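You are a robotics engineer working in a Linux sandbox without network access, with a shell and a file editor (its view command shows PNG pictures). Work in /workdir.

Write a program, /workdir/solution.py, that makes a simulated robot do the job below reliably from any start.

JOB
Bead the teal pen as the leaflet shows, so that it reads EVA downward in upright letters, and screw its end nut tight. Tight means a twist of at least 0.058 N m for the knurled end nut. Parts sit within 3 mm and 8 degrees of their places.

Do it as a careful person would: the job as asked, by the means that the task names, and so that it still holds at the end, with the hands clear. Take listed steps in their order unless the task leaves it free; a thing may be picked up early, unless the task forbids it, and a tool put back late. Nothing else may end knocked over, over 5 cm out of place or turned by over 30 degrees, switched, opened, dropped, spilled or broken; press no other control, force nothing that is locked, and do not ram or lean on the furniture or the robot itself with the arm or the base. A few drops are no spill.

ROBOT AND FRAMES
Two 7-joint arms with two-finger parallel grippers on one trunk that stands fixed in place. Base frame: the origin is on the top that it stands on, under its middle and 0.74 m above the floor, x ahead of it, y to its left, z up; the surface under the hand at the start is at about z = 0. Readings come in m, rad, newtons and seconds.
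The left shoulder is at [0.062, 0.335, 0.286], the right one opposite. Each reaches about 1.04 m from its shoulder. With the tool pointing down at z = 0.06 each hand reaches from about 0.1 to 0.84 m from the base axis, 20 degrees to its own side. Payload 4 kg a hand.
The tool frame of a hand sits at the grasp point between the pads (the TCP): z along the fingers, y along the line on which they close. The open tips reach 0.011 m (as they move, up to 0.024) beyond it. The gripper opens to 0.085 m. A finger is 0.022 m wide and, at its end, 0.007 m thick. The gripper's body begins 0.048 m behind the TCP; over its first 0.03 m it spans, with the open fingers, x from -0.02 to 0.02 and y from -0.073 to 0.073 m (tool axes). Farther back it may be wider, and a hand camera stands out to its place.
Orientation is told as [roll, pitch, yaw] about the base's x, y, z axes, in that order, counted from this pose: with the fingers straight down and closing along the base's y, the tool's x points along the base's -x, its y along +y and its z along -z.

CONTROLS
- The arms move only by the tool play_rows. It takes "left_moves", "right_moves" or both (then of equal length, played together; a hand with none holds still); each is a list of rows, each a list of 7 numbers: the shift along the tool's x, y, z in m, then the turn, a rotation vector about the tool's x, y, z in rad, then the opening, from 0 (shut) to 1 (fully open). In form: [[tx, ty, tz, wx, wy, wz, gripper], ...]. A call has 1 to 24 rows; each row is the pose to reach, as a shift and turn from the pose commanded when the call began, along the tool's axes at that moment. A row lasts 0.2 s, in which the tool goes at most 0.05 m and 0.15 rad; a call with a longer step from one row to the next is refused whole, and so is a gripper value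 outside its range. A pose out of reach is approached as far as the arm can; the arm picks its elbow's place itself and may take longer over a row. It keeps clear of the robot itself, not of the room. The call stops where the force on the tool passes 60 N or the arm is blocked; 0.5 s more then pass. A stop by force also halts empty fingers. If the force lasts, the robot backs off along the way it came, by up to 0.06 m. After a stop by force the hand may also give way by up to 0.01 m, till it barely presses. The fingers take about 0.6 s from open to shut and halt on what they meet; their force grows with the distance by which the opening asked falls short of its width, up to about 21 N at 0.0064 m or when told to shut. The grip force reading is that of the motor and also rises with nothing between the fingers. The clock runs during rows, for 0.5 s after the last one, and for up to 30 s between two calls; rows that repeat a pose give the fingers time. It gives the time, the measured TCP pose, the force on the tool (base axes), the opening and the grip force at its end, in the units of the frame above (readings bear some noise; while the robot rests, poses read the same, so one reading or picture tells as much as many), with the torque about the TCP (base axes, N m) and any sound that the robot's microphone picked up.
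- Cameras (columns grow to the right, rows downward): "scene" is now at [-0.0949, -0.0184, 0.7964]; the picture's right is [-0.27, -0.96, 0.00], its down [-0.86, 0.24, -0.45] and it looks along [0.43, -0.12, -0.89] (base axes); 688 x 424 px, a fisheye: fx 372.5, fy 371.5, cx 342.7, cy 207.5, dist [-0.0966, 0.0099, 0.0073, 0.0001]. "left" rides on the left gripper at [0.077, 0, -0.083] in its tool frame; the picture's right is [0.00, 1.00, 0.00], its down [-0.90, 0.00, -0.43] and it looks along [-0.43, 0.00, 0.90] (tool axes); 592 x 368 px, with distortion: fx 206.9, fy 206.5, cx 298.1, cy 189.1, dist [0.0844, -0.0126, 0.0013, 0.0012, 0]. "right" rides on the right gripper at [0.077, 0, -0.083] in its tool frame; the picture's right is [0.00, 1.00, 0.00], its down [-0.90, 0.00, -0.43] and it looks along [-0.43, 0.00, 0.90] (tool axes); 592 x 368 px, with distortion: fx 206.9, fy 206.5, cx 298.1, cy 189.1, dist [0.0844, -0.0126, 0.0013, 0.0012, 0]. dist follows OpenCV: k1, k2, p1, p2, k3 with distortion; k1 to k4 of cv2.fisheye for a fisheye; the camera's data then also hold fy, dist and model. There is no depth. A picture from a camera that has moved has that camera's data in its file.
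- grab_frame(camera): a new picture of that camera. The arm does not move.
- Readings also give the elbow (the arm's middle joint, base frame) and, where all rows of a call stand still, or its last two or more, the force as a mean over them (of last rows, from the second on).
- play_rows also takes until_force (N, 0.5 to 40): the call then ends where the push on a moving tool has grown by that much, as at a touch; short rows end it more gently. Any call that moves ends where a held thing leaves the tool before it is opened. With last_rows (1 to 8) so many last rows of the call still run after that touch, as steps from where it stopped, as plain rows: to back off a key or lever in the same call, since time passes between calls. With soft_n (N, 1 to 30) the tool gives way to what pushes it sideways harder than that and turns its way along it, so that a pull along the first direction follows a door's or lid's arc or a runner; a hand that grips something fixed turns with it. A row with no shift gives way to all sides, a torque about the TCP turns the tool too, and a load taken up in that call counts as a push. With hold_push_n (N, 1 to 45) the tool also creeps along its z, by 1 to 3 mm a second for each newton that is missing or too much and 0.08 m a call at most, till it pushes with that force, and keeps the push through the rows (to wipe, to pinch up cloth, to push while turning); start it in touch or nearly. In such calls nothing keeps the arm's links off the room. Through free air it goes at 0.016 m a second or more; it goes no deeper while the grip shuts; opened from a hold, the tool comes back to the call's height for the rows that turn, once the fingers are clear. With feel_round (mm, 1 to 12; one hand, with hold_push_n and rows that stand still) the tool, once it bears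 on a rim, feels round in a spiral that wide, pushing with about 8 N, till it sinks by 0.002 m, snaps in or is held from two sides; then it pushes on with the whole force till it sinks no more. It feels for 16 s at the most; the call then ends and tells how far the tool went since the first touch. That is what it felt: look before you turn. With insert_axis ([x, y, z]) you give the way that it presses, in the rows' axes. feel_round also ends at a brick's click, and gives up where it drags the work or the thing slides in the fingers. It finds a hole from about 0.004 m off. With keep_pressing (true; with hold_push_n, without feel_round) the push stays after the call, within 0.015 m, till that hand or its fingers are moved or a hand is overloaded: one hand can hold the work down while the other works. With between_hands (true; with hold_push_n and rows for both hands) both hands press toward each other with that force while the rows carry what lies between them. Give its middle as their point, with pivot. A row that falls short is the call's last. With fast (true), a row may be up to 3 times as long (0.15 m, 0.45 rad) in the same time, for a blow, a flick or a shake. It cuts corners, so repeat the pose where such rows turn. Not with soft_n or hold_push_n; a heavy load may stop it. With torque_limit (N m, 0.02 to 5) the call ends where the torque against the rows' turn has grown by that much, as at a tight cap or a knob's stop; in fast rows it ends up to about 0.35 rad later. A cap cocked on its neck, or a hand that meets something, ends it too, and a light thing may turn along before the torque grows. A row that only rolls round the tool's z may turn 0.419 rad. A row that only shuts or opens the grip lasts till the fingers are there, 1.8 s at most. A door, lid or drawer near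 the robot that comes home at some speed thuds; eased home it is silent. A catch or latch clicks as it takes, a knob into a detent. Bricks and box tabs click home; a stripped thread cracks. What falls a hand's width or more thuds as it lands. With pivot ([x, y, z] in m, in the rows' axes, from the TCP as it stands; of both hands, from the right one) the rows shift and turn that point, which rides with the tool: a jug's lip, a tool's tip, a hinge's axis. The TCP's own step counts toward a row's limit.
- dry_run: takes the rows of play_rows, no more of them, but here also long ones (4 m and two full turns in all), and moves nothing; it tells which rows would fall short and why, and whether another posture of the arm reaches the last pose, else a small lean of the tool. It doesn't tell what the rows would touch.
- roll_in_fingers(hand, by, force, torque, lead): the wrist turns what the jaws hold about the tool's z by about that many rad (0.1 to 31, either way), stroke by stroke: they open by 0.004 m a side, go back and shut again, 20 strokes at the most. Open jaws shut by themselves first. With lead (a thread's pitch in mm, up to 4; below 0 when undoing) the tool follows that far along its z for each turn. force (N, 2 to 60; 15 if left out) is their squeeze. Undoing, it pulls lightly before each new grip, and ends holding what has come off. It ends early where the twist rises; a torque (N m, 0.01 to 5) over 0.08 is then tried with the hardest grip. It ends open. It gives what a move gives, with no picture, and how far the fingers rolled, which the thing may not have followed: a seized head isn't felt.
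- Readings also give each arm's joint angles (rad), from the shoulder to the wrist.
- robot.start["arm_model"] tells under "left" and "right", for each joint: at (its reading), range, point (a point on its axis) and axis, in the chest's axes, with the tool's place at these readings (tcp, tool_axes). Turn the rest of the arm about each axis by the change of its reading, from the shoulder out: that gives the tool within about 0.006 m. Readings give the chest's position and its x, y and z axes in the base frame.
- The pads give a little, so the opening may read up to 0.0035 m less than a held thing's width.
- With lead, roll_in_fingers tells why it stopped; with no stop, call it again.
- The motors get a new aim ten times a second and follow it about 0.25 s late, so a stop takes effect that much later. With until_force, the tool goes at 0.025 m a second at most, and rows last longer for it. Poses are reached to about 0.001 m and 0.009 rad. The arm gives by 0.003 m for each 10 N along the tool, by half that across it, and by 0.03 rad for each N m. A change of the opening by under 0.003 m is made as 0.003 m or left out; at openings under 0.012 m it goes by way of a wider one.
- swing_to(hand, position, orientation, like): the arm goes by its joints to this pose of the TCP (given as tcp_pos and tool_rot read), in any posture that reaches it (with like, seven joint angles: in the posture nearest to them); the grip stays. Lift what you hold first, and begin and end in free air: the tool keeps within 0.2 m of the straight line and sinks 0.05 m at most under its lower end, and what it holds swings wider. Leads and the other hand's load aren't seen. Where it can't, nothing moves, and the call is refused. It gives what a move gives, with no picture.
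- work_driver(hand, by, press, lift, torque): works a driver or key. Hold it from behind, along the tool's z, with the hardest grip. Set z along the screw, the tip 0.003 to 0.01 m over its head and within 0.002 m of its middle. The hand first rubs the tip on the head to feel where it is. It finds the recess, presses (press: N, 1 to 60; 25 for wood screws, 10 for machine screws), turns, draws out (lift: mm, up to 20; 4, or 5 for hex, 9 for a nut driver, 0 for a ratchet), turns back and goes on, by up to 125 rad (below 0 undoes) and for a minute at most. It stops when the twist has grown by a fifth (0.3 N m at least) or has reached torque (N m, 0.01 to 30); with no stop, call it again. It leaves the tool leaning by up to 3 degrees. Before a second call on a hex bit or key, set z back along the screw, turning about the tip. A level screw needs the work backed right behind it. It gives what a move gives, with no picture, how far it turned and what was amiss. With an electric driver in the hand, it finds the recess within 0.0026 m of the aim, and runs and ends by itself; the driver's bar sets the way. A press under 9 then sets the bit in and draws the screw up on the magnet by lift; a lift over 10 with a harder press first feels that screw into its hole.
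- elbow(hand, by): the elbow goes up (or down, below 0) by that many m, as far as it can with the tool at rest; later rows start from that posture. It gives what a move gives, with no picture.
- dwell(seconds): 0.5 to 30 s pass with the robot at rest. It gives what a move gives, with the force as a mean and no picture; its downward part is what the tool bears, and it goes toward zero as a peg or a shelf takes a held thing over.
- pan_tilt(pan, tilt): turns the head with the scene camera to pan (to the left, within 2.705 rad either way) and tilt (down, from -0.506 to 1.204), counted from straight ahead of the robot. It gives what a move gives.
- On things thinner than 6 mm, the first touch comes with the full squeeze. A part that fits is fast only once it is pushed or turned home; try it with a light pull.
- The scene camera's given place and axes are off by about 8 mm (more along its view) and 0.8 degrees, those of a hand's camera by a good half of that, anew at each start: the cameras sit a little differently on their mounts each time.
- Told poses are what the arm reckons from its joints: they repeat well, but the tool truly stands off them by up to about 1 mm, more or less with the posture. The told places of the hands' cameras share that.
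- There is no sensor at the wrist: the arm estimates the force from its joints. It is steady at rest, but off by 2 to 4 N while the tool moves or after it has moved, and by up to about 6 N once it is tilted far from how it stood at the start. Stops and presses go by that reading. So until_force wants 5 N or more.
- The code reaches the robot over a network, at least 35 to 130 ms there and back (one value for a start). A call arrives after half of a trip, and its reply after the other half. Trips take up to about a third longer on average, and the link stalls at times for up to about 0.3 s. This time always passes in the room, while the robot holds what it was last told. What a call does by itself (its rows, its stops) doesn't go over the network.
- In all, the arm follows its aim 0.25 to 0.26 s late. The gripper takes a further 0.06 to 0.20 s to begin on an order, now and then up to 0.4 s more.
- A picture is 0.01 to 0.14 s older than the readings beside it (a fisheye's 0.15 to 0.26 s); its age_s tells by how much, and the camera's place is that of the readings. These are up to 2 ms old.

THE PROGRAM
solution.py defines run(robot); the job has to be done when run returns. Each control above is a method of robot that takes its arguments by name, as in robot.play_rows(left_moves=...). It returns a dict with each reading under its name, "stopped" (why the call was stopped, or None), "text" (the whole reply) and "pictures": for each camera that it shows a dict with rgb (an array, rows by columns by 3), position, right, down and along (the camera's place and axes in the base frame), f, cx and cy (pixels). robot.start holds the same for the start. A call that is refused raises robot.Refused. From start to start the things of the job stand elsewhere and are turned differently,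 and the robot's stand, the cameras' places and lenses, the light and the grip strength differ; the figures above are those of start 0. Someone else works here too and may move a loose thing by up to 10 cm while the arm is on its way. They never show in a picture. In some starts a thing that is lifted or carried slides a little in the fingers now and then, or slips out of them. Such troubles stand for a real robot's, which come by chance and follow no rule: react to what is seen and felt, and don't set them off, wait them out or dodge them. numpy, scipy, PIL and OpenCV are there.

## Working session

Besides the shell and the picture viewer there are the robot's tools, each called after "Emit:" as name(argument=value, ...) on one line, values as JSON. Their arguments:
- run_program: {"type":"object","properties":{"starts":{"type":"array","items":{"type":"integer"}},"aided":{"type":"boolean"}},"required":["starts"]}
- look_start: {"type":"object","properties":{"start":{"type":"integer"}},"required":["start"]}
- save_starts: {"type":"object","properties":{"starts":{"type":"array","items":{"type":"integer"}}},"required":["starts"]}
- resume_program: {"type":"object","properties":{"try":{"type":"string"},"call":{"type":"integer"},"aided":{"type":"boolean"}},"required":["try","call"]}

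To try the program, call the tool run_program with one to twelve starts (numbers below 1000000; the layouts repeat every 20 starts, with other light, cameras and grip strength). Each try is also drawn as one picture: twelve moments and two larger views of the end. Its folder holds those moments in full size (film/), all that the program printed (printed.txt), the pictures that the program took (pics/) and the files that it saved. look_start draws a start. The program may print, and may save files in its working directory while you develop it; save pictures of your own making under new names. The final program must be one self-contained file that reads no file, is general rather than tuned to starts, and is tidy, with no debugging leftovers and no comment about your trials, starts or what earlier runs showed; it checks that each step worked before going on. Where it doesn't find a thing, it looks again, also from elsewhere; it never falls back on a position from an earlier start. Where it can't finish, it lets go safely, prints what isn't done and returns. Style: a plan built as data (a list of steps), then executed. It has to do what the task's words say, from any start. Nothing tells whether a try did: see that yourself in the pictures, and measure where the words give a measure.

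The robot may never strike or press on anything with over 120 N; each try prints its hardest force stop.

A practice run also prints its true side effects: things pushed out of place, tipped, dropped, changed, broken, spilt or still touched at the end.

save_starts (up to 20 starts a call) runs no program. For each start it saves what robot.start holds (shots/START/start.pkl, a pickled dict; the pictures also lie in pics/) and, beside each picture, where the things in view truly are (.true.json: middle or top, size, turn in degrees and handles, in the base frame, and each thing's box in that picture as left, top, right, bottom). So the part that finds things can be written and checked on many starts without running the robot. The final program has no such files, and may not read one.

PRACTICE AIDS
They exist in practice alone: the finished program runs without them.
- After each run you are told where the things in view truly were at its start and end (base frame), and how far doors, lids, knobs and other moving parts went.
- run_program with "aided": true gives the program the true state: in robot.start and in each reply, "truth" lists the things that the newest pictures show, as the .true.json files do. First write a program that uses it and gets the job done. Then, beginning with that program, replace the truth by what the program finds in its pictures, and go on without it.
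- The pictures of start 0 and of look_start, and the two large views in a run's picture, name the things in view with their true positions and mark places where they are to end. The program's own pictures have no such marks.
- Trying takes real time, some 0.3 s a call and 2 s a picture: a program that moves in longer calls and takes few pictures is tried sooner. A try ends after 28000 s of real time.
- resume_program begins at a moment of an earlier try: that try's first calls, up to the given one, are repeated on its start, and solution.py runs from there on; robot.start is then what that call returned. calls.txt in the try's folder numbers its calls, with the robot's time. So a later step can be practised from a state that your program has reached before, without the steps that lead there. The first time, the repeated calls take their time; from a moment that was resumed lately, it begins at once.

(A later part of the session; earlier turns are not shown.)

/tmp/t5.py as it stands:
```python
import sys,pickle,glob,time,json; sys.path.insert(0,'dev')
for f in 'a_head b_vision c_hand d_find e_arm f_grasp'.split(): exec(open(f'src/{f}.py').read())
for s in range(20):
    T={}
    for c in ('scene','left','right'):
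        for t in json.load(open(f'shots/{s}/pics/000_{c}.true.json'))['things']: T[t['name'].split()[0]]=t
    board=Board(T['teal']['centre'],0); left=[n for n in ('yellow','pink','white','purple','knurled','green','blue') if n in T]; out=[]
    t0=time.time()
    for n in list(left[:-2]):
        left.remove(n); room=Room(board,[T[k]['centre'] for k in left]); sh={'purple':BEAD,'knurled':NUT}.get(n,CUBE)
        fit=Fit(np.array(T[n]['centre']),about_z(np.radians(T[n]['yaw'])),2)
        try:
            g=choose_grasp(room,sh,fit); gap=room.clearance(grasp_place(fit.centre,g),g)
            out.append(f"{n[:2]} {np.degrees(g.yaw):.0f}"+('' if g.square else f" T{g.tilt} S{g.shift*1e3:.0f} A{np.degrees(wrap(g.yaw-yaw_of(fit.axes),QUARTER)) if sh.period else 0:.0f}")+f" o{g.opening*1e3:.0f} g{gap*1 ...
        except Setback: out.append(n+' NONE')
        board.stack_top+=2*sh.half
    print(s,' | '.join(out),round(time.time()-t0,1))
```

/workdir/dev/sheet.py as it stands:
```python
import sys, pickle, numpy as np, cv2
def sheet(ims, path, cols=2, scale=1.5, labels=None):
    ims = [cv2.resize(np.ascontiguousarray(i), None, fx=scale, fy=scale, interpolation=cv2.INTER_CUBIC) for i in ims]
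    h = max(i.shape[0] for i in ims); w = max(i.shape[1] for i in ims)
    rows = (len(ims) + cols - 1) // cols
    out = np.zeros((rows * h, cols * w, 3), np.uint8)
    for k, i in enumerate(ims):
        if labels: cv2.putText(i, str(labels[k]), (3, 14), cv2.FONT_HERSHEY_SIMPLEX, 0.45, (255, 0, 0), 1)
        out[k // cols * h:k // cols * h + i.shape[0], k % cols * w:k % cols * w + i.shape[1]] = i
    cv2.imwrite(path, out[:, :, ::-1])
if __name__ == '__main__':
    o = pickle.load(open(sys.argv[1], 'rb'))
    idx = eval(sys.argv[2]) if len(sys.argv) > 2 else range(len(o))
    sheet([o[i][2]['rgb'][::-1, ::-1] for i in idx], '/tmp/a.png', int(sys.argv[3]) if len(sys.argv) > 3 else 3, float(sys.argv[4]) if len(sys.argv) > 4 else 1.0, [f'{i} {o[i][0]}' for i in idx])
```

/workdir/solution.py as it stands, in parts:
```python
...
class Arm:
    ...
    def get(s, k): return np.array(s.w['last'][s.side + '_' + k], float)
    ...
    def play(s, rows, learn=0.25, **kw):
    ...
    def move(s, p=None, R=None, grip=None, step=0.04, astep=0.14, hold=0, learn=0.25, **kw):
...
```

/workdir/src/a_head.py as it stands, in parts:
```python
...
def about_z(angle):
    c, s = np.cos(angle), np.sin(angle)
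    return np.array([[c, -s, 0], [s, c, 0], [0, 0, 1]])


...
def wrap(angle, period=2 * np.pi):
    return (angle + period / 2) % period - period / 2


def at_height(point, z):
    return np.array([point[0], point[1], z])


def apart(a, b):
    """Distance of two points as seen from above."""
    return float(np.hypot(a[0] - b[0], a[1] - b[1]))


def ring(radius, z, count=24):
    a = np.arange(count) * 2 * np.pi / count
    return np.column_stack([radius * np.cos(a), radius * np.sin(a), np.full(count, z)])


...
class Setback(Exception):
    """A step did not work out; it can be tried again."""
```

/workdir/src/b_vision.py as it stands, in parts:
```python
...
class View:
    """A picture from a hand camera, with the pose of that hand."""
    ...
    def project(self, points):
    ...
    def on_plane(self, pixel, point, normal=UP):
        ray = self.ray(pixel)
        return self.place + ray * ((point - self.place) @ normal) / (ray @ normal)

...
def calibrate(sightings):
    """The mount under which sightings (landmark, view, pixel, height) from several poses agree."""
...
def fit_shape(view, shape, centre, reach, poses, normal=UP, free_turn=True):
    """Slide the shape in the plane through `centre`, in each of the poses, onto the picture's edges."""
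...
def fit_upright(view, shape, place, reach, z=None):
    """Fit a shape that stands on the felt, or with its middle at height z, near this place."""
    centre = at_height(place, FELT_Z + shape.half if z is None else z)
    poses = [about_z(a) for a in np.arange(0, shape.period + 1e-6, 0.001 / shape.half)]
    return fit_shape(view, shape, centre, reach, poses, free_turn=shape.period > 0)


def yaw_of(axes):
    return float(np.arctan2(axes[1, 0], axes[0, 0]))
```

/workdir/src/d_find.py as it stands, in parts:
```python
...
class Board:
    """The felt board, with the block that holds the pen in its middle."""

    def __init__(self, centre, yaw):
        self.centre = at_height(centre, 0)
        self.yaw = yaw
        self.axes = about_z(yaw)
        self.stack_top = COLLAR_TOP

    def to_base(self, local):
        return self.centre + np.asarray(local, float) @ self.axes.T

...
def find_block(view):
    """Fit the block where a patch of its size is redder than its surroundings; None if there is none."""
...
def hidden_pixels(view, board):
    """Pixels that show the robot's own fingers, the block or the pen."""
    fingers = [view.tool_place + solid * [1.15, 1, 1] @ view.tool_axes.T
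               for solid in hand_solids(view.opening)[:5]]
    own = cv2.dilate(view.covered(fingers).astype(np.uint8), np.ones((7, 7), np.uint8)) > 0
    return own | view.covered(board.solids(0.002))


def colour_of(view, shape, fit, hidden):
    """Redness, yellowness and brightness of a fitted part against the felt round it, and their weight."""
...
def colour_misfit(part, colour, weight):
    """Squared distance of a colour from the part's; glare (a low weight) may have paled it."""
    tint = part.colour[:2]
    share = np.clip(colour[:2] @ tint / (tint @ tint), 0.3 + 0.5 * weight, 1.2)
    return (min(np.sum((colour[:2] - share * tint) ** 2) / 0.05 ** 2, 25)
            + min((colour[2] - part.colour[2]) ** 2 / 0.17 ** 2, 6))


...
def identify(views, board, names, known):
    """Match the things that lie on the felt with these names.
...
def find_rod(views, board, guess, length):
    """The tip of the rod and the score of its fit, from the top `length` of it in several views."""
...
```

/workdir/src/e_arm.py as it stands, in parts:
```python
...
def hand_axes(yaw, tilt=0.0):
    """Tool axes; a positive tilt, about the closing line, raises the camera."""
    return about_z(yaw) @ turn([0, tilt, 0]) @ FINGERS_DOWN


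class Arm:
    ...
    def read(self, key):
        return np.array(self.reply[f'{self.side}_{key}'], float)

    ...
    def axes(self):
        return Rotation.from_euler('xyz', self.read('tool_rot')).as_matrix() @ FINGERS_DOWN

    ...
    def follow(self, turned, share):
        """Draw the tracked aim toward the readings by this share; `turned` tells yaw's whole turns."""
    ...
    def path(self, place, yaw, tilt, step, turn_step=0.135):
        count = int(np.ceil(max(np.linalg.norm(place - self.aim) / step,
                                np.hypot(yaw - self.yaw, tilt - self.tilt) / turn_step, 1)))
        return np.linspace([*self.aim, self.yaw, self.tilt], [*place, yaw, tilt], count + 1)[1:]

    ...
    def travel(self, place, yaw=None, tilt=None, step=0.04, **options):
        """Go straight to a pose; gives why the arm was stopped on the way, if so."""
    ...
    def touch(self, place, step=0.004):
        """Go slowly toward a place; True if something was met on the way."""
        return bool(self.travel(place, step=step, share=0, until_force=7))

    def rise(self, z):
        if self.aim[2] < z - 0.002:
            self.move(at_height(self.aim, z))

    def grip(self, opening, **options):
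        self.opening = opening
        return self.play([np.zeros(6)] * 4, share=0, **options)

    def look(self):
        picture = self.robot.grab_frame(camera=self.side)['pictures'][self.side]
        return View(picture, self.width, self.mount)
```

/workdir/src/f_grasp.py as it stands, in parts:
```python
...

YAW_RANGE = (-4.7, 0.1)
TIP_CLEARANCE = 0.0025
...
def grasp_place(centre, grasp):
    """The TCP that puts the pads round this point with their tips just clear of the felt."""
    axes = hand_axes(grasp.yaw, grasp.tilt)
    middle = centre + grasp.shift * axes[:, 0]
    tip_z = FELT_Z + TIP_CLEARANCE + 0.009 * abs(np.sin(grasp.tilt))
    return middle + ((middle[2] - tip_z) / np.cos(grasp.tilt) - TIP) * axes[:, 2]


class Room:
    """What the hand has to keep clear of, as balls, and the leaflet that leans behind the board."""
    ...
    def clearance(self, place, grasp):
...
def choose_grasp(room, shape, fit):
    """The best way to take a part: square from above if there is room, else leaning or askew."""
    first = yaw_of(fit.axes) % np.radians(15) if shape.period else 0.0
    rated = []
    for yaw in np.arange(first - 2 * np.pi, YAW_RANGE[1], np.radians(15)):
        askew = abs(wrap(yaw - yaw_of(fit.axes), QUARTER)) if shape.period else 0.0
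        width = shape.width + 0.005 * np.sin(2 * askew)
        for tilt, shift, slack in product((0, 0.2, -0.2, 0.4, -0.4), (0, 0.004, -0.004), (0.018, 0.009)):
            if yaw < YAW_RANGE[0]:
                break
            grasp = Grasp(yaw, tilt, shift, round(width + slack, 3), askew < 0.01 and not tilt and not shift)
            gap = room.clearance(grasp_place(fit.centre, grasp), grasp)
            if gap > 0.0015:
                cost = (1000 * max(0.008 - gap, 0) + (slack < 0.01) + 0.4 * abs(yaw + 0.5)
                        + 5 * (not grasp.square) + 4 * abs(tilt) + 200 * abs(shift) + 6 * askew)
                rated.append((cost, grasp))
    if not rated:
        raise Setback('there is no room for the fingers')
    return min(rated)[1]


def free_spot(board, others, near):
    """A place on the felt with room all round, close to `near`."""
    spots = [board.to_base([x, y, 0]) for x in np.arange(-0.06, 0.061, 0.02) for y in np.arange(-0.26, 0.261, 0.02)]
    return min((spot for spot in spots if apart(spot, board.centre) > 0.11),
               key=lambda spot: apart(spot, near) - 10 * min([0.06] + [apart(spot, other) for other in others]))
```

```bash
cd /workdir; sed -i 's/YAW_RANGE = (-4.7, 0.1)/YAW_RANGE = (-4.85, 0.1)/; s/cost = (1000 \* max(0.008 - gap, 0) + /cost = ((600 * max(0.008 - gap, 0)) ** 2 + /' src/f_grasp.py
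cat > src/g_job.py <<'E'


# ------------------------------------------------------------------- the job

CARRY_Z = 0.225
HOVER_Z = ROD_TOP + 0.002
LEFT_PARK = np.array([0.32, 0.52, 0.33])
LEFT_YAW, LEFT_TILT = -3 * QUARTER, np.radians(83)
BARREL_Z = 0.078
PITCH = 0.0007
TIGHT = 0.058

# Poses of the right hand that show the board: x and y from the pen, height, yaw.
SURVEY_POSES = [(0.02, 0.10, 0.23, 0.0), (0.0, -0.10, 0.23, -1.6), (-0.02, 0.0, 0.23, -3.1), (0.02, -0.10, 0.23, 0.0)]
SEARCH_POSES = [(0.02, 0.0, 0.27, 0.0), (-0.02, 0.0, 0.25, -3.1), (0.0, -0.16, 0.23, -0.4), (0.0, 0.16, 0.23, 0.1),
                (-0.08, 0.0, 0.25, 0.0)]
BLOCK_POSES = [(0.36, -0.02, 0.28), (0.30, -0.15, 0.30), (0.30, 0.12, 0.30), (0.40, 0.0, 0.34)]

# Offsets at which to feel for the rod when the first aim lands on its end.
FEEL_ROUND = [np.zeros(3)] + list(ring(0.0016, 0, 6)[[0, 3, 1, 4, 2, 5]])

Held = namedtuple('Held', 'name offset grasp pick_z')


class Job:
    def __init__(self, robot):
        self.robot = robot
        self.left, self.right = Arm(robot, 'left'), Arm(robot, 'right')
        self.board = None
        self.loose = list(PARTS)
        self.parts = {}
        self.clutter = []
        self.held = None
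        self.rod = None
        self.barrel_held = False

    # -- looking

    def look_from(self, x, y, z, yaw):
        self.right.rise(CARRY_Z - 0.012)
        self.right.move(self.board.to_base([x, y, z]), self.board.yaw + yaw, 0.0)
        return self.right.look()

    def park_left(self):
        self.left.move(LEFT_PARK, 0.0, 0.0)

    def survey(self):
        """Find the board and the parts, and learn how the right camera sits on its mount."""
        right = self.right
        right.mount = np.zeros(6)
        for place in BLOCK_POSES:
            right.move(place, 0.0, 0.0)
            views = [right.look()]
            block = find_block(views[0])
            if block:
                break
        else:
            raise Setback('the pen in its block was not found')
        self.board = Board(block.centre, wrap(yaw_of(block.axes), np.pi))
        views += [self.look_from(*pose) for pose in SURVEY_POSES]
        blocks = [fit_upright(view, BLOCK, block.centre, 0.02) for view in views]
        sightings = [('block', view, view.project(fit.centre), fit.centre[2]) for view, fit in zip(views, blocks)]
        calibrate(sightings)
        self.place_board(blocks, sightings)
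        found, _ = identify(views, self.board, self.loose, {})
        for name, group in found.items():
            fits = [(seen.view, seen.fits[PARTS[name].shape.name]) for seen in group]
            sightings += [(name, view, view.project(fit.centre), fit.centre[2]) for view, fit in fits]
        right.mount, scatter = calibrate(sightings)
        log('mount', right.mount * 1000, 'scatter', scatter * 1000, [(n[:2], len(g)) for n, g in found.items()])  #D
        if scatter > 0.0006:
            raise Setback('the pictures of the board do not agree')
        self.place_board(blocks, sightings)
        self.take_stock(views)

    def place_board(self, blocks, sightings):
        centres = [view.on_plane(pixel, z * UP) for mark, view, pixel, z in sightings if mark == 'block']
        self.board = Board(np.median(centres, 0), np.median([wrap(yaw_of(fit.axes), np.pi) for fit in blocks]))
        self.rod = at_height(self.board.centre, ROD_TOP)

    def follow_board(self, view):
        """Keep up with the board if it was moved."""
        fit = fit_upright(view, BLOCK, self.board.centre, 0.006)
        log('block', fit.score, (fit.centre - self.board.centre)[:2] * 1000)  #D
        if fit.score < 1.45:
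            fit = find_block(view)
        if fit and apart(fit.centre, self.board.centre) > 0.004:
            self.board.place(fit.centre, wrap(yaw_of(fit.axes), np.pi))
            self.rod = at_height(fit.centre, ROD_TOP)

    def take_stock(self, views):
        """Note where the loose parts lie; gives the names of those that the views show."""
        found, places = identify(views, self.board, self.loose, self.parts)
        for name, group in found.items():
            self.parts[name] = max((seen.fits[PARTS[name].shape.name] for seen in group), key=lambda fit: fit.score)
        self.clutter = places
        log('stock', ' '.join(f'{n[:2]}{min(s.costs[n] for s in g):.0f}' for n, g in found.items()), len(places))  #D
        return found.keys()

    def others(self, name):
        """Places of all that lies on the felt besides this part."""
        places = [self.parts[other].centre for other in self.loose if other != name and other in self.parts]
        known = places + [self.parts[name].centre]
        return places + [place for place in self.clutter if all(apart(place, other) > 0.01 for other in known)]

    def locate(self, name):
        for pose in SEARCH_POSES:
            view = self.look_from(*pose)
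            self.follow_board(view)
            if name in self.take_stock([view]):
                return self.parts[name]
        raise Setback(f'the {name} was not found')

    def look_closely(self, name):
        """Fit the part again from where the hand is; it has to be where it was last seen."""
        part, before = PARTS[name], self.parts[name]
        view = self.right.look()
        fit = fit_upright(view, part.shape, before.centre, 0.005)
        misfit = colour_misfit(part, *colour_of(view, part.shape, fit, hidden_pixels(view, self.board)))
        turned = abs(wrap(yaw_of(fit.axes) - yaw_of(before.axes), QUARTER))
        log('close', fit.score, 'misfit', misfit, 'moved', (fit.centre - before.centre)[:2] * 1000, np.degrees(turned))  #D
        if fit.score < 1.6 or misfit > 14 or apart(fit.centre, before.centre) > 0.0045:
            raise Setback(f'the {name} is no longer where it was seen')
        self.parts[name] = fit
        return view, fit

    # -- picking up and setting down

    def pick(self, name):
        right, shape = self.right, PARTS[name].shape
        fit = self.locate(name)
        room = Room(self.board, self.others(name))
        grasp = choose_grasp(room, shape, fit)
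        log('grasp', name, np.array(grasp), fit.centre)  #D
        right.opening = grasp.opening
        place = grasp_place(fit.centre, grasp)
        right.move(at_height(place, CARRY_Z), grasp.yaw, grasp.tilt)
        right.move(place + 0.035 * UP, grasp.yaw, grasp.tilt, step=0.03)
        for _ in range(3):
            _, closer = self.look_closely(name)
            if shape.period:
                grasp = grasp._replace(yaw=grasp.yaw + wrap(yaw_of(closer.axes) - yaw_of(fit.axes), QUARTER))
            fit, place = closer, grasp_place(closer.centre, grasp)
            if room.clearance(place, grasp) < 0.0005:
                raise Setback(f'there is no room for the fingers beside the {name}')
            right.move(place + 0.02 * UP, grasp.yaw, grasp.tilt, step=0.01)
            if right.touch(place):
                raise Setback(f'the fingers met something on the way to the {name}')
            view, closer = self.look_closely(name)
            offset = (closer.centre - view.tool_place) @ view.tool_axes
            error = offset - (fit.centre - place) @ hand_axes(grasp.yaw, grasp.tilt)
            log('at', error * 1000)  #D
            if np.abs(error[:2]).max() < 0.002:
                break
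            right.move(place + 0.025 * UP)
        else:
            raise Setback(f'the fingers did not get round the {name}')
        right.grip(0.0)
        log('shut', right.width, right.read('force'))  #D
        if not shape.width - 0.004 < right.width < shape.width + 0.007:
            right.grip(grasp.opening)
            raise Setback(f'the fingers missed the {name}')
        square = grasp.square and abs(right.width - shape.width) < 0.0012
        self.held = Held(name, offset * [1, 0, 1], grasp._replace(square=square), right.place[2])
        right.rise(CARRY_Z)

    def set_down(self):
        """Put the held part on a free spot of the felt."""
        right, (name, offset, grasp, pick_z) = self.right, self.held
        others = self.others(name)
        room, spot = Room(self.board, others), free_spot(self.board, others, right.aim)

        def place(yaw):
            return at_height(spot - hand_axes(yaw, grasp.tilt) @ offset, pick_z)

        yaw = max(np.arange(*YAW_RANGE, 0.2), key=lambda yaw: -0.001 * abs(yaw - right.yaw) + min(
            room.clearance(place(yaw), grasp._replace(yaw=yaw)), 0.015))
        log('set down', spot, yaw)  #D
        right.rise(CARRY_Z)
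        right.move(at_height(place(yaw), CARRY_Z), yaw, grasp.tilt)
        right.move(place(yaw) + 0.02 * UP, step=0.03)
        right.touch(place(yaw) - 0.001 * UP, step=0.002)
        right.grip(grasp.opening)
        self.held = None
        self.parts[name] = self.parts[name]._replace(centre=at_height(spot, self.parts[name].centre[2]))
        right.rise(CARRY_Z)

    def fetch(self, name):
        """Take a part squarely; one that lies in a tight spot is moved to a free one first."""
        for _ in range(3):
            self.pick(name)
            if self.held.grasp.square:
                return
            self.set_down()
        raise Setback(f'the {name} could not be taken squarely')

    def held_offset(self, view):
        """Where the held part's middle is in the tool frame; it must not have slid."""
        name, offset = self.held[:2]
        shape = PARTS[name].shape
        if self.right.width < shape.width - 0.004:
            raise Setback(f'the {name} slipped out of the fingers')
        fit = fit_shape(view, shape, view.tool_place + view.tool_axes @ offset, 0.004,
                        [view.tool_axes @ FINGERS_DOWN], free_turn=False)
        seen = (fit.centre - view.tool_place) @ view.tool_axes
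        log('held', fit.score, (seen - offset) * 1000, self.right.width)  #D
        if fit.score < 1.6 or abs(seen[0] - offset[0]) > 0.0015:
            raise Setback(f'the {name} slid in the fingers')
        return seen

    # -- threading

    def measure_rod(self, side=0.06):
        """Find the rod's tip from both sides; the pen sits loosely and leans anew after each touch."""
        board = self.board
        views = [self.look_from(0, y, CARRY_Z - 0.01, 0) for y in (-side, side)]
        self.follow_board(views[1])
        bare = ROD_TOP - board.stack_top
        if bare > 0.01:
            tip, score = find_rod(views, board, self.rod, min(0.02, bare - 0.015))
        else:
            fits = [fit_upright(view, BEAD, self.rod, 0.005, board.stack_top - BEAD.half) for view in views]
            tip, score = at_height(np.mean([fit.centre for fit in fits], 0), ROD_TOP), min(fit.score for fit in fits)
        log('rod', score, (tip - board.centre)[:2] * 1000)  #D
        if score < 1.4:
            raise Setback('the rod was not found')
        self.rod = tip
        return self.held_offset(views[1])

    def hover(self, target, yaw):
        """Bring the held part's hole over a point. Small moves stick, so each aim starts from higher up."""
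        right, half = self.right, PARTS[self.held.name].shape.half
        goal = at_height(target, HOVER_Z + half)
        place = goal - hand_axes(yaw) @ self.held.offset
        for gain in (1.0, 0.7, 0.6, 0.6):
            right.move(place + 0.012 * UP, yaw, 0.0, share=0)
            right.move(place, step=0.004, share=0)
            view = right.look()
            error = view.tool_place + view.tool_axes @ self.held_offset(view) - goal
            log('hover', error * 1000)  #D
            if np.hypot(*error[:2]) < 0.0005:
                break
            place = place - gain * error
        return right.place[2] - error[2] - HOVER_Z

    def onto_rod(self, yaw, depth):
        """Lower the held part until the rod is `depth` into it; gives the TCP's height over its foot."""
        right = self.right
        for side in (0.06, 0.045):
            self.measure_rod(side)
            for offset in FEEL_ROUND:
                height = self.hover(self.rod + offset, yaw)
                right.touch(right.aim - 0.012 * UP, step=0.002)
                sunk = ROD_TOP - (right.place[2] - height)
                log('sunk', sunk * 1000, right.reply['stopped'], right.read('force'))  #D
                if sunk > depth:
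                    return height
                right.move(right.aim + 0.012 * UP)
        raise Setback(f'the {self.held.name} did not go onto the rod')

    def on_pen(self, name):
        """Whether this part sits on top of the stack."""
        part = PARTS[name]
        for y in (0.06, -0.06):
            view = self.look_from(0, y, CARRY_Z - 0.01, 0)
            fit = fit_upright(view, part.shape, self.rod, 0.005, self.board.stack_top + part.shape.half)
            colour, weight = colour_of(view, part.shape, fit, np.zeros(view.rgb.shape[:2], bool))
            log('on pen', fit.score, (fit.centre - self.rod)[:2] * 1000, np.degrees(wrap(yaw_of(fit.axes), QUARTER)), colour, colour_misfit(part, colour, weight))  #D
            if fit.score > 1.6 and apart(fit.centre, self.rod) < 0.0035:
                return True
        return False

    def thread(self, name):
        right, board, shape = self.right, self.board, PARTS[name].shape
        self.fetch(name)
        height = self.onto_rod(board.yaw, 0.007)
        right.touch(at_height(right.aim, max(board.stack_top + height - 0.002, ROD_TOP - 0.046)), step=0.005)
        log('seat', (right.place[2] - height - board.stack_top) * 1000, right.reply['stopped'], right.read('force'))  #D
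        right.grip(shape.width + 0.018)
        self.held = None
        right.rise(CARRY_Z - 0.01)
        if not self.on_pen(name):
            raise Setback(f'the {name} is not on the pen')
        board.stack_top += 2 * shape.half
        self.loose.remove(name)

    # -- the nut

    def hold_barrel(self):
        """Take the barrel from the side, so that the pen cannot spin."""
        left, board = self.left, self.board
        if self.barrel_held:
            return
        yaw = board.yaw + LEFT_YAW
        left.opening = 0.04
        left.move(LEFT_PARK, yaw, 0.0)
        left.move(board.to_base([0, 0.2, 0.2]), yaw, LEFT_TILT)
        left.move(board.to_base([0, 0.06, BARREL_Z + 0.007]), step=0.025)
        log('left', left.read('joint angles'), left.read('elbow'))  #D
        if left.touch(board.to_base([0, 0.002, BARREL_Z])):
            raise Setback('the left hand met something on the way to the barrel')
        log('left', left.place - board.centre, left.read('force'), left.read('wrist_torque'))  #D
        self.barrel_held = True
        left.grip(0.0, soft_n=3)
        log('left', left.place - board.centre, left.read('force'), left.read('wrist_torque'), left.width)  #D
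        left.look()  #D
        if abs(left.width - 0.0115) > 0.003:
            raise Setback('the left hand missed the barrel')

    def release_barrel(self):
        left = self.left
        if left.aim[2] < 0.15:
            left.grip(0.04)
            left.move(self.board.to_base([0, 0.06, BARREL_Z + 0.007]), step=0.015)
            left.move(self.board.to_base([0, 0.2, 0.2]), step=0.025)
        self.barrel_held = False
        left.move(LEFT_PARK)

    def roll(self, angle, step=0.4, **guards):
        """Turn the right hand about its own axis, clockwise as seen from above."""
        turns = np.linspace(0, angle, int(np.ceil(abs(angle) / step)) + 1)[1:]
        return self.right.play([np.array([0, 0, 0, 0, 0, a]) for a in turns], -angle, **guards)

    def start_nut(self):
        right = self.right
        self.fetch('end nut')
        self.hold_barrel()
        self.onto_rod(self.board.yaw, 0.0012)
        self.nut_turn = 0.0
        for _ in range(2):
            stopped = self.roll(2.4, 0.2, hold_push_n=5)
            log('turn', right.place, right.read('force'), right.read('joint angles')[6], stopped)  #D
        self.left.look()  #D
        start = right.aim
        caught = right.travel(start + 0.004 * UP, step=0.001, share=0, until_force=5)
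        log('pull', caught, right.place - start, right.read('force'))  #D
        if not caught:
            raise Setback('the nut did not catch the thread')
        right.move(start)
        right.grip(NUT.width + 0.012)
        self.held = None
        self.loose.remove('end nut')

    def spin_nut(self):
        right = self.right
        for _ in range(4):
            right.opening = NUT.width + 0.012
            self.roll(right.read('joint angles')[6] - 2.6)
            right.grip(0.0)
            stopped = self.roll(5.2, 0.3, torque_limit=0.06)
            log('stroke', right.place, right.read('force'), right.read('joint angles')[6], right.reply['left_wrist_torque'], stopped)  #D
            right.grip(NUT.width + 0.012)
            right.move(right.aim - 0.0006 * UP)
            if stopped:
                break
        self.left.look()  #D

    def tighten_nut(self):
        right = self.right
        for _ in range(5):
            right.reply = self.robot.roll_in_fingers(hand='right', by=10, force=15, torque=0.075, lead=PITCH * 1000)
            log('roll', right.place, right.reply['left_wrist_torque'], right.reply['stopped'], right.reply.get('fingers rolled'), right.read('joint angles')[6])  #D
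            if right.reply['stopped']:
                break
        right.follow(0, 1)
        self.left.look()  #D
        right.grip(NUT.width + 0.012)
        self.roll(-0.5); self.roll(0.1)  #D
        log('open', self.robot.dwell(seconds=1)['left_wrist_torque'])  #D
        right.grip(0.0)  #D
        for _ in range(5):  #D
            log('snug', self.robot.dwell(seconds=1)['left_wrist_torque'], right.yaw)  #D
            self.roll(0.04)  #D
        right.grip(NUT.width + 0.012)
        log('open', self.robot.dwell(seconds=1)['left_wrist_torque'])  #D

    def clear_hands(self):
        if self.held:
            if self.right.width > 0.006:
                self.right.rise(CARRY_Z)
                self.release_barrel()
                self.set_down()
            self.held = None
        self.right.grip(0.035)
        self.right.rise(CARRY_Z)
        if self.left.aim[2] < 0.25:
            self.release_barrel()


PLAN = [
    ('move the left hand aside', Job.park_left, ()),
    ('find the pen and the parts', Job.survey, ()),
    ('thread the A', Job.thread, ('yellow A cube',)),
    ('thread the V', Job.thread, ('pink V cube',)),
    ('thread the E', Job.thread, ('white E cube',)),
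    ('thread the focal bead', Job.thread, ('purple bead',)),
    ('start the end nut', Job.start_nut, ()),
    ('run the nut down', Job.spin_nut, ()),
    ('tighten the nut', Job.tighten_nut, ()),
    ('take the hands clear', Job.clear_hands, ()),
]
TRIES = 4


def run(robot):
    job = Job(robot)
    for index, (what, step, arguments) in enumerate(PLAN):
        for _ in range(TRIES):
            try:
                step(job, *arguments)
                break
            except (Setback, robot.Refused) as setback:
                print(f'{what}: {setback}')
                job.clear_hands()
        else:
            print('Not done:', ', '.join(entry[0] for entry in PLAN[index:]))
            return
    print('Done.')
E
python3 - <<'E'
s=open('/workdir/src/d_find.py').read()
s=s.replace('''    def __init__(self, centre, yaw):
        self.centre = at_height(centre, 0)
        self.yaw = yaw
        self.axes = about_z(yaw)
        self.stack_top = COLLAR_TOP
''','''    def __init__(self, centre, yaw):
        self.stack_top = COLLAR_TOP
        self.place(centre, yaw)

    def place(self, centre, yaw):
        self.centre, self.yaw, self.axes = at_height(centre, 0), yaw, about_z(yaw)
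''')
open('/workdir/src/d_find.py','w').write(s)
E
cat > src/z_dev.py <<'E'


# ---- development wrapper
import pickle, traceback, time
_LOG = open('log.txt', 'w'); _REC = []; _STATE = {'n': 0, 't': 0, 'pic': -1}
def _fmt(a):
    if isinstance(a, (float, np.floating)): return f'{a:.4g}'
    if isinstance(a, (np.ndarray, list)) and len(a) and isinstance(a[0], (float, np.floating)): return '[' + ' '.join(f'{x:.4g}' if abs(x) < 1 and abs(a[0]) < 1 and max(map(abs, a)) < 0.7 else f'{x:.2f}' for x in np.round(a, 4)) + ']'
    return str(a)
def log(*a):
    print(f"c{_STATE['n']} p{_STATE['pic']} t{_STATE['t']:.0f}", *map(_fmt, a), file=_LOG, flush=True)
class _Robot:
    def __init__(s, robot): s._r = robot; s.start = robot.start; s.Refused = robot.Refused
    def __getattr__(s, k):
        f = getattr(s._r, k)
        def call(**kw):
            _STATE['n'] += 1
            if _STATE['n'] > 1500: raise RuntimeError('budget')
            r = f(**kw)
            _STATE['t'] = r.get('time', _STATE['t'])
            if k == 'grab_frame': _STATE['pic'] += 1
            _REC.append((k, kw, r))
            if k not in ('grab_frame', 'dry_run'):
                extra = [x for x in r['text'].split('\n') if not x.startswith(('left_', 'right_', 'chest', 'head', 'time', 'left joints', 'right joints', 'stopped: the push'))]
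                if extra: log('   !', extra)
            return r
        return call
_run = run
def print(*a, _p=print, **k):
    _p(*a, **k)
    if 'file' not in k: log('>>>', *a)
def run(robot):
    t0 = time.time()
    try: _run(_Robot(robot))
    except Exception: print(traceback.format_exc()[-600:])
    finally:
        log('real', time.time() - t0)
        pickle.dump((robot.start, _REC), open('rec.pkl', 'wb'))
E
cat > build.py <<'E'
import sys, glob, re
final = 'final' in sys.argv
text = ''.join(open(f).read() for f in sorted(glob.glob('src/*.py')) if not (final and 'z_dev' in f))
if final: text = ''.join(l for l in text.splitlines(True) if not l.rstrip().endswith('#D'))
open('solution.py', 'w').write(text)
compile(text, 'solution.py', 'exec'); print(len(text.splitlines()), 'lines')
E
python3 build.py; python3 /tmp/t5.py | grep T
```

```text
1088 lines
2 ye -185 T-0.2 S0 A-0 o34 g10 | pi 3 T-0.2 S4 A-30 o38 g10 | wh -6 o34 g9 | pu -30 o38 g69 | kn -30 o32 g18 0.7
5 ye -200 T-0.2 S4 A-0 o34 g7 | pi -28 o34 g22 | wh -23 o34 g26 | pu -30 o38 g13 | kn -30 o32 g111 0.8
6 ye -0 o34 g35 | pi -82 o34 g25 | wh -260 T-0.2 S4 A15 o36 g8 0.4
8 ye -24 o34 g30 | pi -44 o34 g26 | wh -33 T0.2 S0 A-0 o34 g10 | pu -30 o38 g31 | kn -30 o32 g96 0.8
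12 ye -186 o34 g15 | pi -112 o34 g11 | wh -103 T-0.2 S0 A-0 o34 g8 | pu -30 o38 g66 | kn -30 o32 g74 0.8
13 ye -31 o34 g12 | pi -274 T-0.2 S4 A-30 o38 g9 | wh -82 o34 g13 | pu -30 o38 g17 | kn -30 o32 g112 0.8
14 ye -114 T0.4 S0 A-0 o34 g8 | pi -62 o34 g26 | wh 3 o34 g14 | pu -30 o38 g44 | kn -15 o32 g8 0.8
15 ye -105 T-0.2 S0 A15 o36 g7 | pi -38 T0.2 S0 A-0 o34 g9 | wh -42 o34 g17 | pu -30 o38 g68 | kn -30 o32 g71 0.8
16 ye -121 T0 S0 A15 o36 g6 | pi -21 o34 g16 | wh -185 T-0.2 S0 A-0 o34 g8 0.5
```

Emit:
run_program(starts=[43,46], aided=true)

```text
start 43: the program ran to its end; ended at 194 s after 159 calls; force stops 0; side effects: pen nut is still touched; picture: runs/013_start43/film.png
truly, at the start (base frame, m): yellow letter cube middle [0.278, 0.183, 0.02], turned -127.0 degrees; pink letter cube middle [0.407, 0.034, 0.02], turned 52.0 degrees; white letter cube middle [0.42, -0.071, 0.02], turned 169.0 degrees; purple focal bead middle [0.244, 0.121, 0.021], turned 89.0 degrees; knurled end nut middle [0.207, -0.039, 0.02], turned 81.0 degrees; teal pen middle [0.315, 0.03, 0.094], turned -90.0 degrees; green letter cube middle [0.355, 0.16, 0.02], turned -82.0 degrees; blue letter cube middle [0.365, -0.18, 0.02], turned -104.0 degrees; leaflet middle [0.573, 0.03, 0.133], turned -90.0 degrees; grey project board middle [0.315, 0.03, 0.027], turned -90.0 degrees
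truly, at the end (base frame, m): yellow letter cube middle [0.317, 0.032, 0.108], turned -90.0 degrees; pink letter cube middle [0.317, 0.032, 0.124], turned 90.0 degrees; white letter cube middle [0.318, 0.032, 0.14], turned 180.0 degrees; purple focal bead middle [0.319, 0.032, 0.157], turned 141.0 degrees; knurled end nut middle [0.208, -0.04, 0.206], turned 81.0 degrees; teal pen middle [0.316, 0.031, 0.094], turned -90.0 degrees; grey project board middle [0.315, 0.03, 0.027], turned -90.0 degrees; blue letter cube middle [0.365, -0.18, 0.02], turned -104.0 degrees; green letter cube middle [0.355, 0.16, 0.02], turned -82.0 degrees; leaflet middle [0.573, 0.03, 0.133], turned -90.0 degrees
thread the focal bead: the purple bead slid in the fingers
start the end nut: the left arm fell short of a pose
e 1084, in run
    try: _run(_Robot(robot))
         ~~~~^^^^^^^^^^^^^^^
  File "solution.py", line 1046, in run
    job.clear_hands()
    ~~~~~~~~~~~~~~~^^
  File "solution.py", line 1013, in clear_hands
    self.release_barrel()
    ~~~~~~~~~~~~~~~~~~~^^
  File "solution.py", line 949, in release_barrel
    left.move(LEFT_PARK)
    ~~~~~~~~~^^^^^^^^^^^
  File "solution.py", line 537, in move
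    stopped = self.travel(*pose, **options)
  File "solution.py", line 532, in travel
    raise Setback(f'the {self.side} arm fell short of a pose')
<run_path>.Setback: the left arm fell short of a pose

start 46: the program ran to its end; ended at 236 s after 174 calls; force stops 0; side effects: pen nut is still touched; picture: runs/013_start46/film.png
truly, at the start (base frame, m): yellow letter cube middle [0.391, -0.2, 0.02], turned 180.0 degrees; pink letter cube middle [0.382, 0.111, 0.02], turned 98.0 degrees; white letter cube middle [0.334, -0.113, 0.02], turned -5.0 degrees; purple focal bead middle [0.24, -0.143, 0.021], turned 156.0 degrees; knurled end nut middle [0.208, 0.082, 0.02], turned -25.0 degrees; green letter cube middle [0.355, 0.06, 0.02], turned -82.0 degrees; teal pen middle [0.315, -0.07, 0.094], turned -90.0 degrees; blue letter cube middle [0.365, -0.28, 0.02], turned -104.0 degrees; leaflet middle [0.573, -0.07, 0.133], turned -90.0 degrees; grey project board middle [0.315, -0.07, 0.027], turned -90.0 degrees
truly, at the end (base frame, m): yellow letter cube middle [0.318, -0.071, 0.108], turned -178.0 degrees; pink letter cube middle [0.319, -0.071, 0.124], turned -178.0 degrees; white letter cube middle [0.319, -0.071, 0.14], turned 92.0 degrees; purple focal bead middle [0.32, -0.071, 0.157], turned -174.0 degrees; knurled end nut middle [0.208, 0.082, 0.207], turned -24.0 degrees; teal pen middle [0.317, -0.07, 0.094], turned -90.0 degrees; green letter cube middle [0.355, 0.06, 0.02], turned -82.0 degrees; grey project board middle [0.315, -0.07, 0.027], turned -90.0 degrees; leaflet middle [0.573, -0.07, 0.133], turned -90.0 degrees; blue letter cube middle [0.365, -0.28, 0.02], turned -104.0 degrees
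thread the A: the yellow A cube is no longer where it was seen
thread the E: the right arm was stopped: stopped in row 10 (right hand): the held thing left the tool; the commanded pose is now the measured one
start the end nut: the left arm fell short of a pose
e 1084, in run
    try: _run(_Robot(robot))
         ~~~~^^^^^^^^^^^^^^^
  File "solution.py", line 1046, in run
    job.clear_hands()
    ~~~~~~~~~~~~~~~^^
  File "solution.py", line 1013, in clear_hands
    self.release_barrel()
    ~~~~~~~~~~~~~~~~~~~^^
  File "solution.py", line 949, in release_barrel
    left.move(LEFT_PARK)
    ~~~~~~~~~^^^^^^^^^^^
  File "solution.py", line 537, in move
    stopped = self.travel(*pose, **options)
  File "solution.py", line 532, in travel
    raise Setback(f'the {self.side} arm fell short of a pose')
<run_path>.Setback: the left arm fell short of a pose
```

```bash
cd /workdir; cut -c1-150 runs/013_start43/log.txt | grep -v " block " ; echo; grep -v " block \| hover\| close\| at \| stock" runs/013_start46/log.txt | cut -c1-170 | sed -n '1,200p' | grep -n -B3 -A8 "left the tool" | head -40; tail -1 runs/013_start46/log.txt
```

```text
c12 p4 t18 mount [-1.95 -0.08 6.39 -9.52 1.17 6.51] scatter 0.1193 [('ye', 4), ('pi', 5), ('wh', 5), ('gr', 4), ('bl', 5), ('pu', 4), ('en', 5)]
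c12 p4 t18 stock ye0 pi0 wh0 gr0 bl0 pu0 en0 7
c14 p5 t28 stock ye0 pi0 wh0 gr0 bl0 pu1 en2 7
c14 p5 t28 grasp yellow A cube [-0.65 0.00 0.00 0.03 1.00] [0.2788 0.1838 0.02]
c17 p6 t32 close 3.011 misfit 0.07957 moved [0.18 -0.92] 0.1466
c20 p7 t35 close 2.904 misfit 1.201 moved [0.081 0.2269] 0.5631
c20 p7 t35 at [-0.6514 -0.1613 0.1283]
c21 p7 t37 shut 0.016 [1.50 -0.70 0.80]
c26 p9 t42 rod 1.847 [0.80 0.20]
c26 p9 t42 held 2.339 [0.664 0.0093 -0.0023] 0.016
c29 p10 t46 held 2.317 [0.87 -0.15 -0.00] 0.016
c29 p10 t46 hover [-1.20 1.11 -0.11]
c32 p11 t48 held 2.323 [0.88 -0.17 -0.00] 0.016
c32 p11 t48 hover [-0.1265 -0.3234 -0.0278]
c33 p11 t50 sunk 10.23 None [0.00 -2.00 -0.70]
c34 p11 t53 seat 0.9722 None [0.00 -4.50 2.50]
c38 p12 t57 on pen 2.778 [-0.90 -0.67] 0.1675 [0.0619 0.5246 0.6045] 1.381
c40 p13 t58 stock pi0 wh0 gr0 bl0 pu1 en1 6
c40 p13 t58 grasp pink V cube [-0.65 0.00 0.00 0.03 1.00] [0.4074 0.0343 0.02]
c43 p14 t62 close 2.846 misfit 9.053 moved [0.4906 -0.4711] 0.6261
c46 p15 t65 close 2.742 misfit 9.053 moved [-0.0447 0.1896] 0.5352
c46 p15 t65 at [-1.07 -0.99 0.11]
c47 p15 t67 shut 0.016 [-0.50 -1.50 -1.30]
c52 p17 t73 rod 1.872 [-0.40 -1.20]
c52 p17 t73 held 2.003 [0.88 -0.11 0.00] 0.016
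c55 p18 t75 held 2.044 [1.13 -0.27 0.00] 0.016
c55 p18 t75 hover [-1.60 -0.59 0.50]
c58 p19 t78 held 2.047 [1.13 -0.29 0.00] 0.016
c58 p19 t78 hover [-0.26 1.25 -0.87]
c61 p20 t80 held 2.047 [1.12 -0.29 0.00] 0.016
c61 p20 t80 hover [-0.1749 0.2642 -0.5896]
c62 p20 t83 sunk 9.89 None [-0.10 -0.70 0.40]
c63 p20 t85    ! ["stopped in row 10 (right hand): the force on the tool changed by as much as was asked; the commanded pose now lies on the row's lin
c63 p20 t85 seat 1.41 stopped in row 10 (right hand): the force on the tool changed by as much as was asked; the commanded pose now lies on the row's 
c67 p21 t90 on pen 2.427 [1.50 1.83] -0.04322 [0.3028 -0.083 0.6337] 0.3082
c69 p22 t92 stock wh0 gr0 bl0 pu1 en1 5
c69 p22 t92 grasp white E cube [-0.21 0.00 0.00 0.03 1.00] [0.4199 -0.0709 0.02]
c72 p23 t96 close 2.958 misfit 0.4135 moved [0.92 0.27] 0.8882
c75 p24 t98 close 2.895 misfit 1.093 moved [-0.0201 0.0353] 0.439
c75 p24 t98 at [0.14 -0.75 0.44]
c76 p24 t100 shut 0.016 [1.30 -2.60 1.60]
c81 p26 t105 rod 1.904 [1.60 1.20]
c81 p26 t105 held 1.826 [0.83 0.02 0.00] 0.016
c84 p27 t108 held 1.956 [0.86 -0.19 0.00] 0.016
c84 p27 t108 hover [-0.6518 0.1362 0.2449]
c87 p28 t110 held 1.957 [0.90 -0.17 0.00] 0.016
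c87 p28 t110 hover [-0.6011 0.2828 -0.5621]
c90 p29 t113 held 1.961 [0.90 -0.18 0.00] 0.016
c90 p29 t113 hover [0.0052 -0.195 0.1448]
c91 p29 t115 sunk 10.46 None [-1.00 -3.20 0.00]
c92 p29 t117 seat 0.7448 None [-1.20 -3.10 6.10]
c96 p30 t121 on pen 2.343 [1.33 0.48] 0.001471 [0.01 0.03 0.83] 0.5969
c98 p31 t122 stock gr0 bl0 pu0 en1 4
c98 p31 t122 grasp purple bead [-0.52 0.00 0.00 0.04 1.00] [0.2442 0.1213 0.021]
c101 p32 t126 close 2.508 misfit 0.9901 moved [0.4708 -0.0906] 0
c104 p33 t129 close 2.551 misfit 2.251 moved [-0.0408 0.1163] 0
c104 p33 t129 at [-0.51 -0.98 -0.17]
c105 p33 t130 shut 0.0196 [0.80 -2.80 1.30]
c110 p35 t135 rod 1.982 [3.20 1.80]
c110 p35 t135 held 2.244 [-2.78 -0.22 0.00] 0.0193
c110 p35 t135 >>> thread the focal bead: the purple bead slid in the fingers
c112 p35 t137 set down [0.2946 0.1501 0] -0.05
c120 p36 t149 stock gr0 bl0 pu1 en3 4
c120 p36 t149 grasp purple bead [-0.52 0.00 0.00 0.04 1.00] [0.2944 0.1509 0.021]
c123 p37 t154 close 2.482 misfit 1.678 moved [0.0147 0.4798] 0
c126 p38 t156 close 2.544 misfit 2.627 moved [0.3491 -0.0735] 0
c126 p38 t156 at [-0.2634 -0.2507 -0.6787]
c127 p38 t158 shut 0.0199 [-1.90 -0.60 0.10]
c132 p40 t164 rod 2.003 [3.40 1.60]
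c132 p40 t164 held 2.382 [0.416 0.1162 0.0003] 0.0199
c135 p41 t167 held 2.386 [0.4699 0.1321 0.0003] 0.0199
c135 p41 t167 hover [-0.94 0.17 0.03]
c138 p42 t170 held 2.385 [0.4351 0.1245 0.0001] 0.0199
c138 p42 t170 hover [0.3444 0.5579 -0.2369]
c141 p43 t172 held 2.392 [0.4406 0.1403 0.0001] 0.0199
c141 p43 t172 hover [-0.0855 0.3415 -0.0558]
c142 p43 t174 sunk 10.06 None [0.40 -0.70 -0.80]
c143 p43 t176 seat 0.8442 None [1.10 -0.70 3.50]
c147 p44 t180 on pen 2.316 [0.80 0.88] 0 [0.3627 -0.5544 0.2611] 1.933
c149 p45 t181 stock gr0 bl0 en3 3
c149 p45 t181 grasp end nut [-1.05 0.00 0.00 0.03 1.00] [0.2072 -0.0389 0.0195]
c152 p46 t186 close 2.14 misfit 1.673 moved [0.5702 -0.4045] 0
c155 p47 t188 close 2.092 misfit 4.606 moved [-0.1704 0.2077] 0
c155 p47 t188 at [-0.6614 0.1978 -0.3805]
c156 p47 t190 shut 0.014 [1.30 -1.40 0.40]
c158 p47 t193    ! ['left hand out of reach, approached as far as the arm can: row 5 (row 5: joint 6, 7 at its end (1 is at the shoulder); short by 0.
c158 p47 t193 >>> start the end nut: the left arm fell short of a pose
c159 p47 t194 >>> e 1084, in run
    try: _run(_Robot(robot))
         ~~~~^^^^^^^^^^^^^^^
  File "solution.py", line 1046, in run
    job.clear_hands()
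    ~~~~~~~~~~~~~~~^^
  File "solution.py", line 1013, in clear_hands
    self.release_barrel()
    ~~~~~~~~~~~~~~~~~~~^^
  File "solution.py", line 949, in release_barrel
    left.move(LEFT_PARK)
    ~~~~~~~~~^^^^^^^^^^^
  File "solution.py", line 537, in move
    stopped = self.travel(*pose, **options)
  File "solution.py", line 532, in travel
    raise Setback(f'the {self.side} arm fell short of a pose')
<run_path>.Setback: the left arm fell short of a pose

c159 p47 t194 real 303.1

27-c88 p27 t123 set down [0.3756 -0.1685 0] -4.45
28-c96 p28 t140 grasp white E cube [-2.74 0.00 0.00 0.03 1.00] [0.3762 -0.171 0.02]
29-c103 p30 t153 shut 0.016 [1.30 -0.50 0.30]
30:c105 p30 t157    ! ['heard: thud', 'stopped in row 10 (right hand): the held thing left the tool; the commanded pose is now the measured one']
31:c105 p30 t157 >>> thread the E: the right arm was stopped: stopped in row 10 (right hand): the held thing left the tool; the commanded pose is now the measured one
32-c109 p31 t162 grasp white E cube [-0.20 0.00 0.00 0.03 1.00] [0.3524 -0.1579 0.02]
33-c116 p33 t170 shut 0.016 [1.00 0.70 0.00]
34-c121 p35 t175 rod 2.068 [2.60 -1.00]
35-c121 p35 t175 held 2.091 [0.71 -1.05 -0.00] 0.016
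36-c124 p36 t178 held 2.101 [0.71 0.40 0.00] 0.016
37-c127 p37 t181 held 2.142 [0.72 -1.07 -0.00] 0.016
38-c130 p38 t183 held 2.142 [0.73 -1.11 -0.00] 0.016
39-c131 p38 t185 sunk 10.13 None [1.70 -0.70 0.40]
c174 p50 t236 real 347.7
```

```bash
cd /workdir; cat > dev/rec.py <<'E'
import sys,pickle,glob,time; sys.path.insert(0,'/workdir/dev')
for f in sorted(glob.glob('/workdir/src/[a-g]*.py')): exec(open(f).read())
from sheet import sheet
np.set_printoptions(suppress=True,linewidth=200,precision=2)
def log(*a): pass
def load(run):
    """pictures as (View, last reading, truth dict, call no)"""
    start,rec=pickle.load(open(f'/workdir/runs/{run}/rec.pkl','rb'))
    import re
    m=re.findall(r'mount \[([^\]]*)\]',open(f'/workdir/runs/{run}/log.txt').read())
    mount=np.array(list(map(float,m[-1].split())))/1e3 if m else np.zeros(6)
    last=start; out=[]
    for i,(k,kw,r) in enumerate(rec):
        if k=='grab_frame':
            c=kw['camera']; T={t['name'].split()[0]:t for t in r.get('truth') or []}
            out.append((View(r['pictures'][c],last[c+'_grip_width'],mount if c=='right' else np.zeros(6)),last,T,i+1))
        elif 'time' in r: last=r
    return out,rec
def crop(v,p,r=24,z=6,hulls=()):
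    uv=np.round(v.project(np.array(p,float)))
    im=cv2.resize(cv2.getRectSubPix(v.rgb,(2*r+1,)*2,tuple(uv)),None,fx=z,fy=z,interpolation=cv2.INTER_CUBIC).clip(0,255).astype(np.uint8)
    for h,c in zip(hulls,[(0,255,255),(255,0,0),(0,255,0),(0,0,255)]*3):
        q=(v.project(h)-uv+r+0.5)*z-0.5
        cv2.polylines(im,[cv2.convexHull(np.round(q).astype(np.int32))],True,c,1)
    return im
E
cat > /tmp/t6.py <<'E'
exec(open('/workdir/dev/rec.py').read())
ims=[];lab=[]
for run,items in (('013_start43',[('yellow',7,9,11),('pink',15,17,20),('white',24,26,29),('purple',33,35,35),('purple',38,40,43)]),('013_start46',[('white',33,35,38)])):
  P,rec=load(run)
  for n,*idx in items:
    sh=BEAD if n=='purple' else CUBE
    v=P[idx[0]][0]; f=fit_upright(v,sh,P[idx[0]][2][n]['centre'],0.005); off=(f.centre-v.tool_place)@v.tool_axes
    for i in idx:
        v,l,T,c=P[i]; g=f if i==idx[0] else fit_shape(v,sh,v.tool_place+v.tool_axes@off,0.004,[v.tool_axes@FINGERS_DOWN],free_turn=False)
        print(n,i,'truth in tool',(np.array(T[n]['centre'])-v.tool_place)@v.tool_axes*1e3 if n in T else None,T.get(n,{}).get('tilt'),'fit',(g.centre-v.tool_place)@v.tool_axes*1e3,'tcp',(l['right_tcp_pos']-v.tool_place)*1e3)
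        ims.append(crop(v,v.tool_place+v.tool_axes@off,hulls=[g.centre+sh.points@g.axes.T,g.centre+ring(0.002,sh.half)@g.axes.T])); lab.append(f'{n} {i}')
sheet(ims,'/tmp/a.png',6,1,lab)
P,rec=load('013_start46'); print([(i,P[i][2].get('white')) for i in (31,)])
E
python3 /tmp/t6.py
```

```text
yellow 7 truth in tool [ 0.17 -0.88 18.62] 0 fit [-0.64 -0.16 18.63] tcp [ 0.41 -0.74  0.07]
yellow 9 truth in tool [ 0.24 -0.08 18.96] 0 fit [ 0.    0.02 18.63] tcp [ 0.62 -0.49  0.04]
yellow 11 truth in tool [ 0.07 -0.27 19.6 ] 0 fit [ 0.23 -0.18 18.63] tcp [ 0.59 -0.6   0.  ]
pink 15 truth in tool [-0.36 -1.52 18.61] 0 fit [-1.07 -1.   18.61] tcp [ 0.29 -1.12 -0.11]
pink 17 truth in tool [-0.17 -0.68 20.3 ] 0 fit [-0.19 -0.11 18.62] tcp [ 0.52 -0.68 -0.  ]
pink 20 truth in tool [-0.37 -0.59 20.03] 0 fit [ 0.05 -0.28 18.62] tcp [ 0.6  -0.91  0.07]
white 24 truth in tool [ 0.89 -1.3  18.94] 0 fit [ 0.14 -0.75 18.94] tcp [ 0.61 -0.9   0.16]
white 26 truth in tool [ 0.69 -0.6  19.94] 0 fit [ 0.92  0.06 18.94] tcp [ 0.47 -0.6   0.16]
white 29 truth in tool [ 0.81 -0.42 20.08] 0 fit [ 1.02 -0.18 18.94] tcp [ 0.54 -0.84  0.22]
purple 33 truth in tool [-0.12 -1.59 17.33] 0 fit [-0.52 -0.97 17.33] tcp [ 0.67 -0.6   0.07]
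purple 35 truth in tool [ 0.32 -0.72 14.51] 1 fit [-3.32 -0.22 17.33] tcp [ 0.49 -0.73  0.09]
purple 35 truth in tool [ 0.32 -0.72 14.51] 1 fit [-3.32 -0.22 17.33] tcp [ 0.49 -0.73  0.09]
purple 38 truth in tool [ 0.22 -0.92 16.82] 0 fit [-0.25 -0.25 16.82] tcp [ 0.52 -0.61 -0.02]
purple 40 truth in tool [ 0.8  -0.14 17.25] 0 fit [ 0.16  0.13 16.82] tcp [ 0.57 -0.62  0.25]
purple 43 truth in tool [ 0.65 -0.02 17.77] 0 fit [ 0.16  0.13 16.82] tcp [ 0.54 -0.74  0.03]
white 33 truth in tool [-1.92 -0.47 18.34] 0 fit [-1.86 -0.12 18.34] tcp [ 0.67 -0.55  0.05]
white 35 truth in tool [-1.57 -0.34 17.56] 0 fit [-1.11 -1.06 18.34] tcp [ 0.73 -0.38  0.24]
white 38 truth in tool [-1.92 -0.66 18.01] 0 fit [-1.16 -1.09 18.34] tcp [ 1.1  -0.01  0.19]
[(31, {'name': 'white letter cube', 'centre': [0.353, -0.158, 0.02], 'size': [0.016, 0.016, 0.016], 'yaw': 76.0, 'tilt': 0, 'foot_top_z': [0.012, 0.028]})]
```

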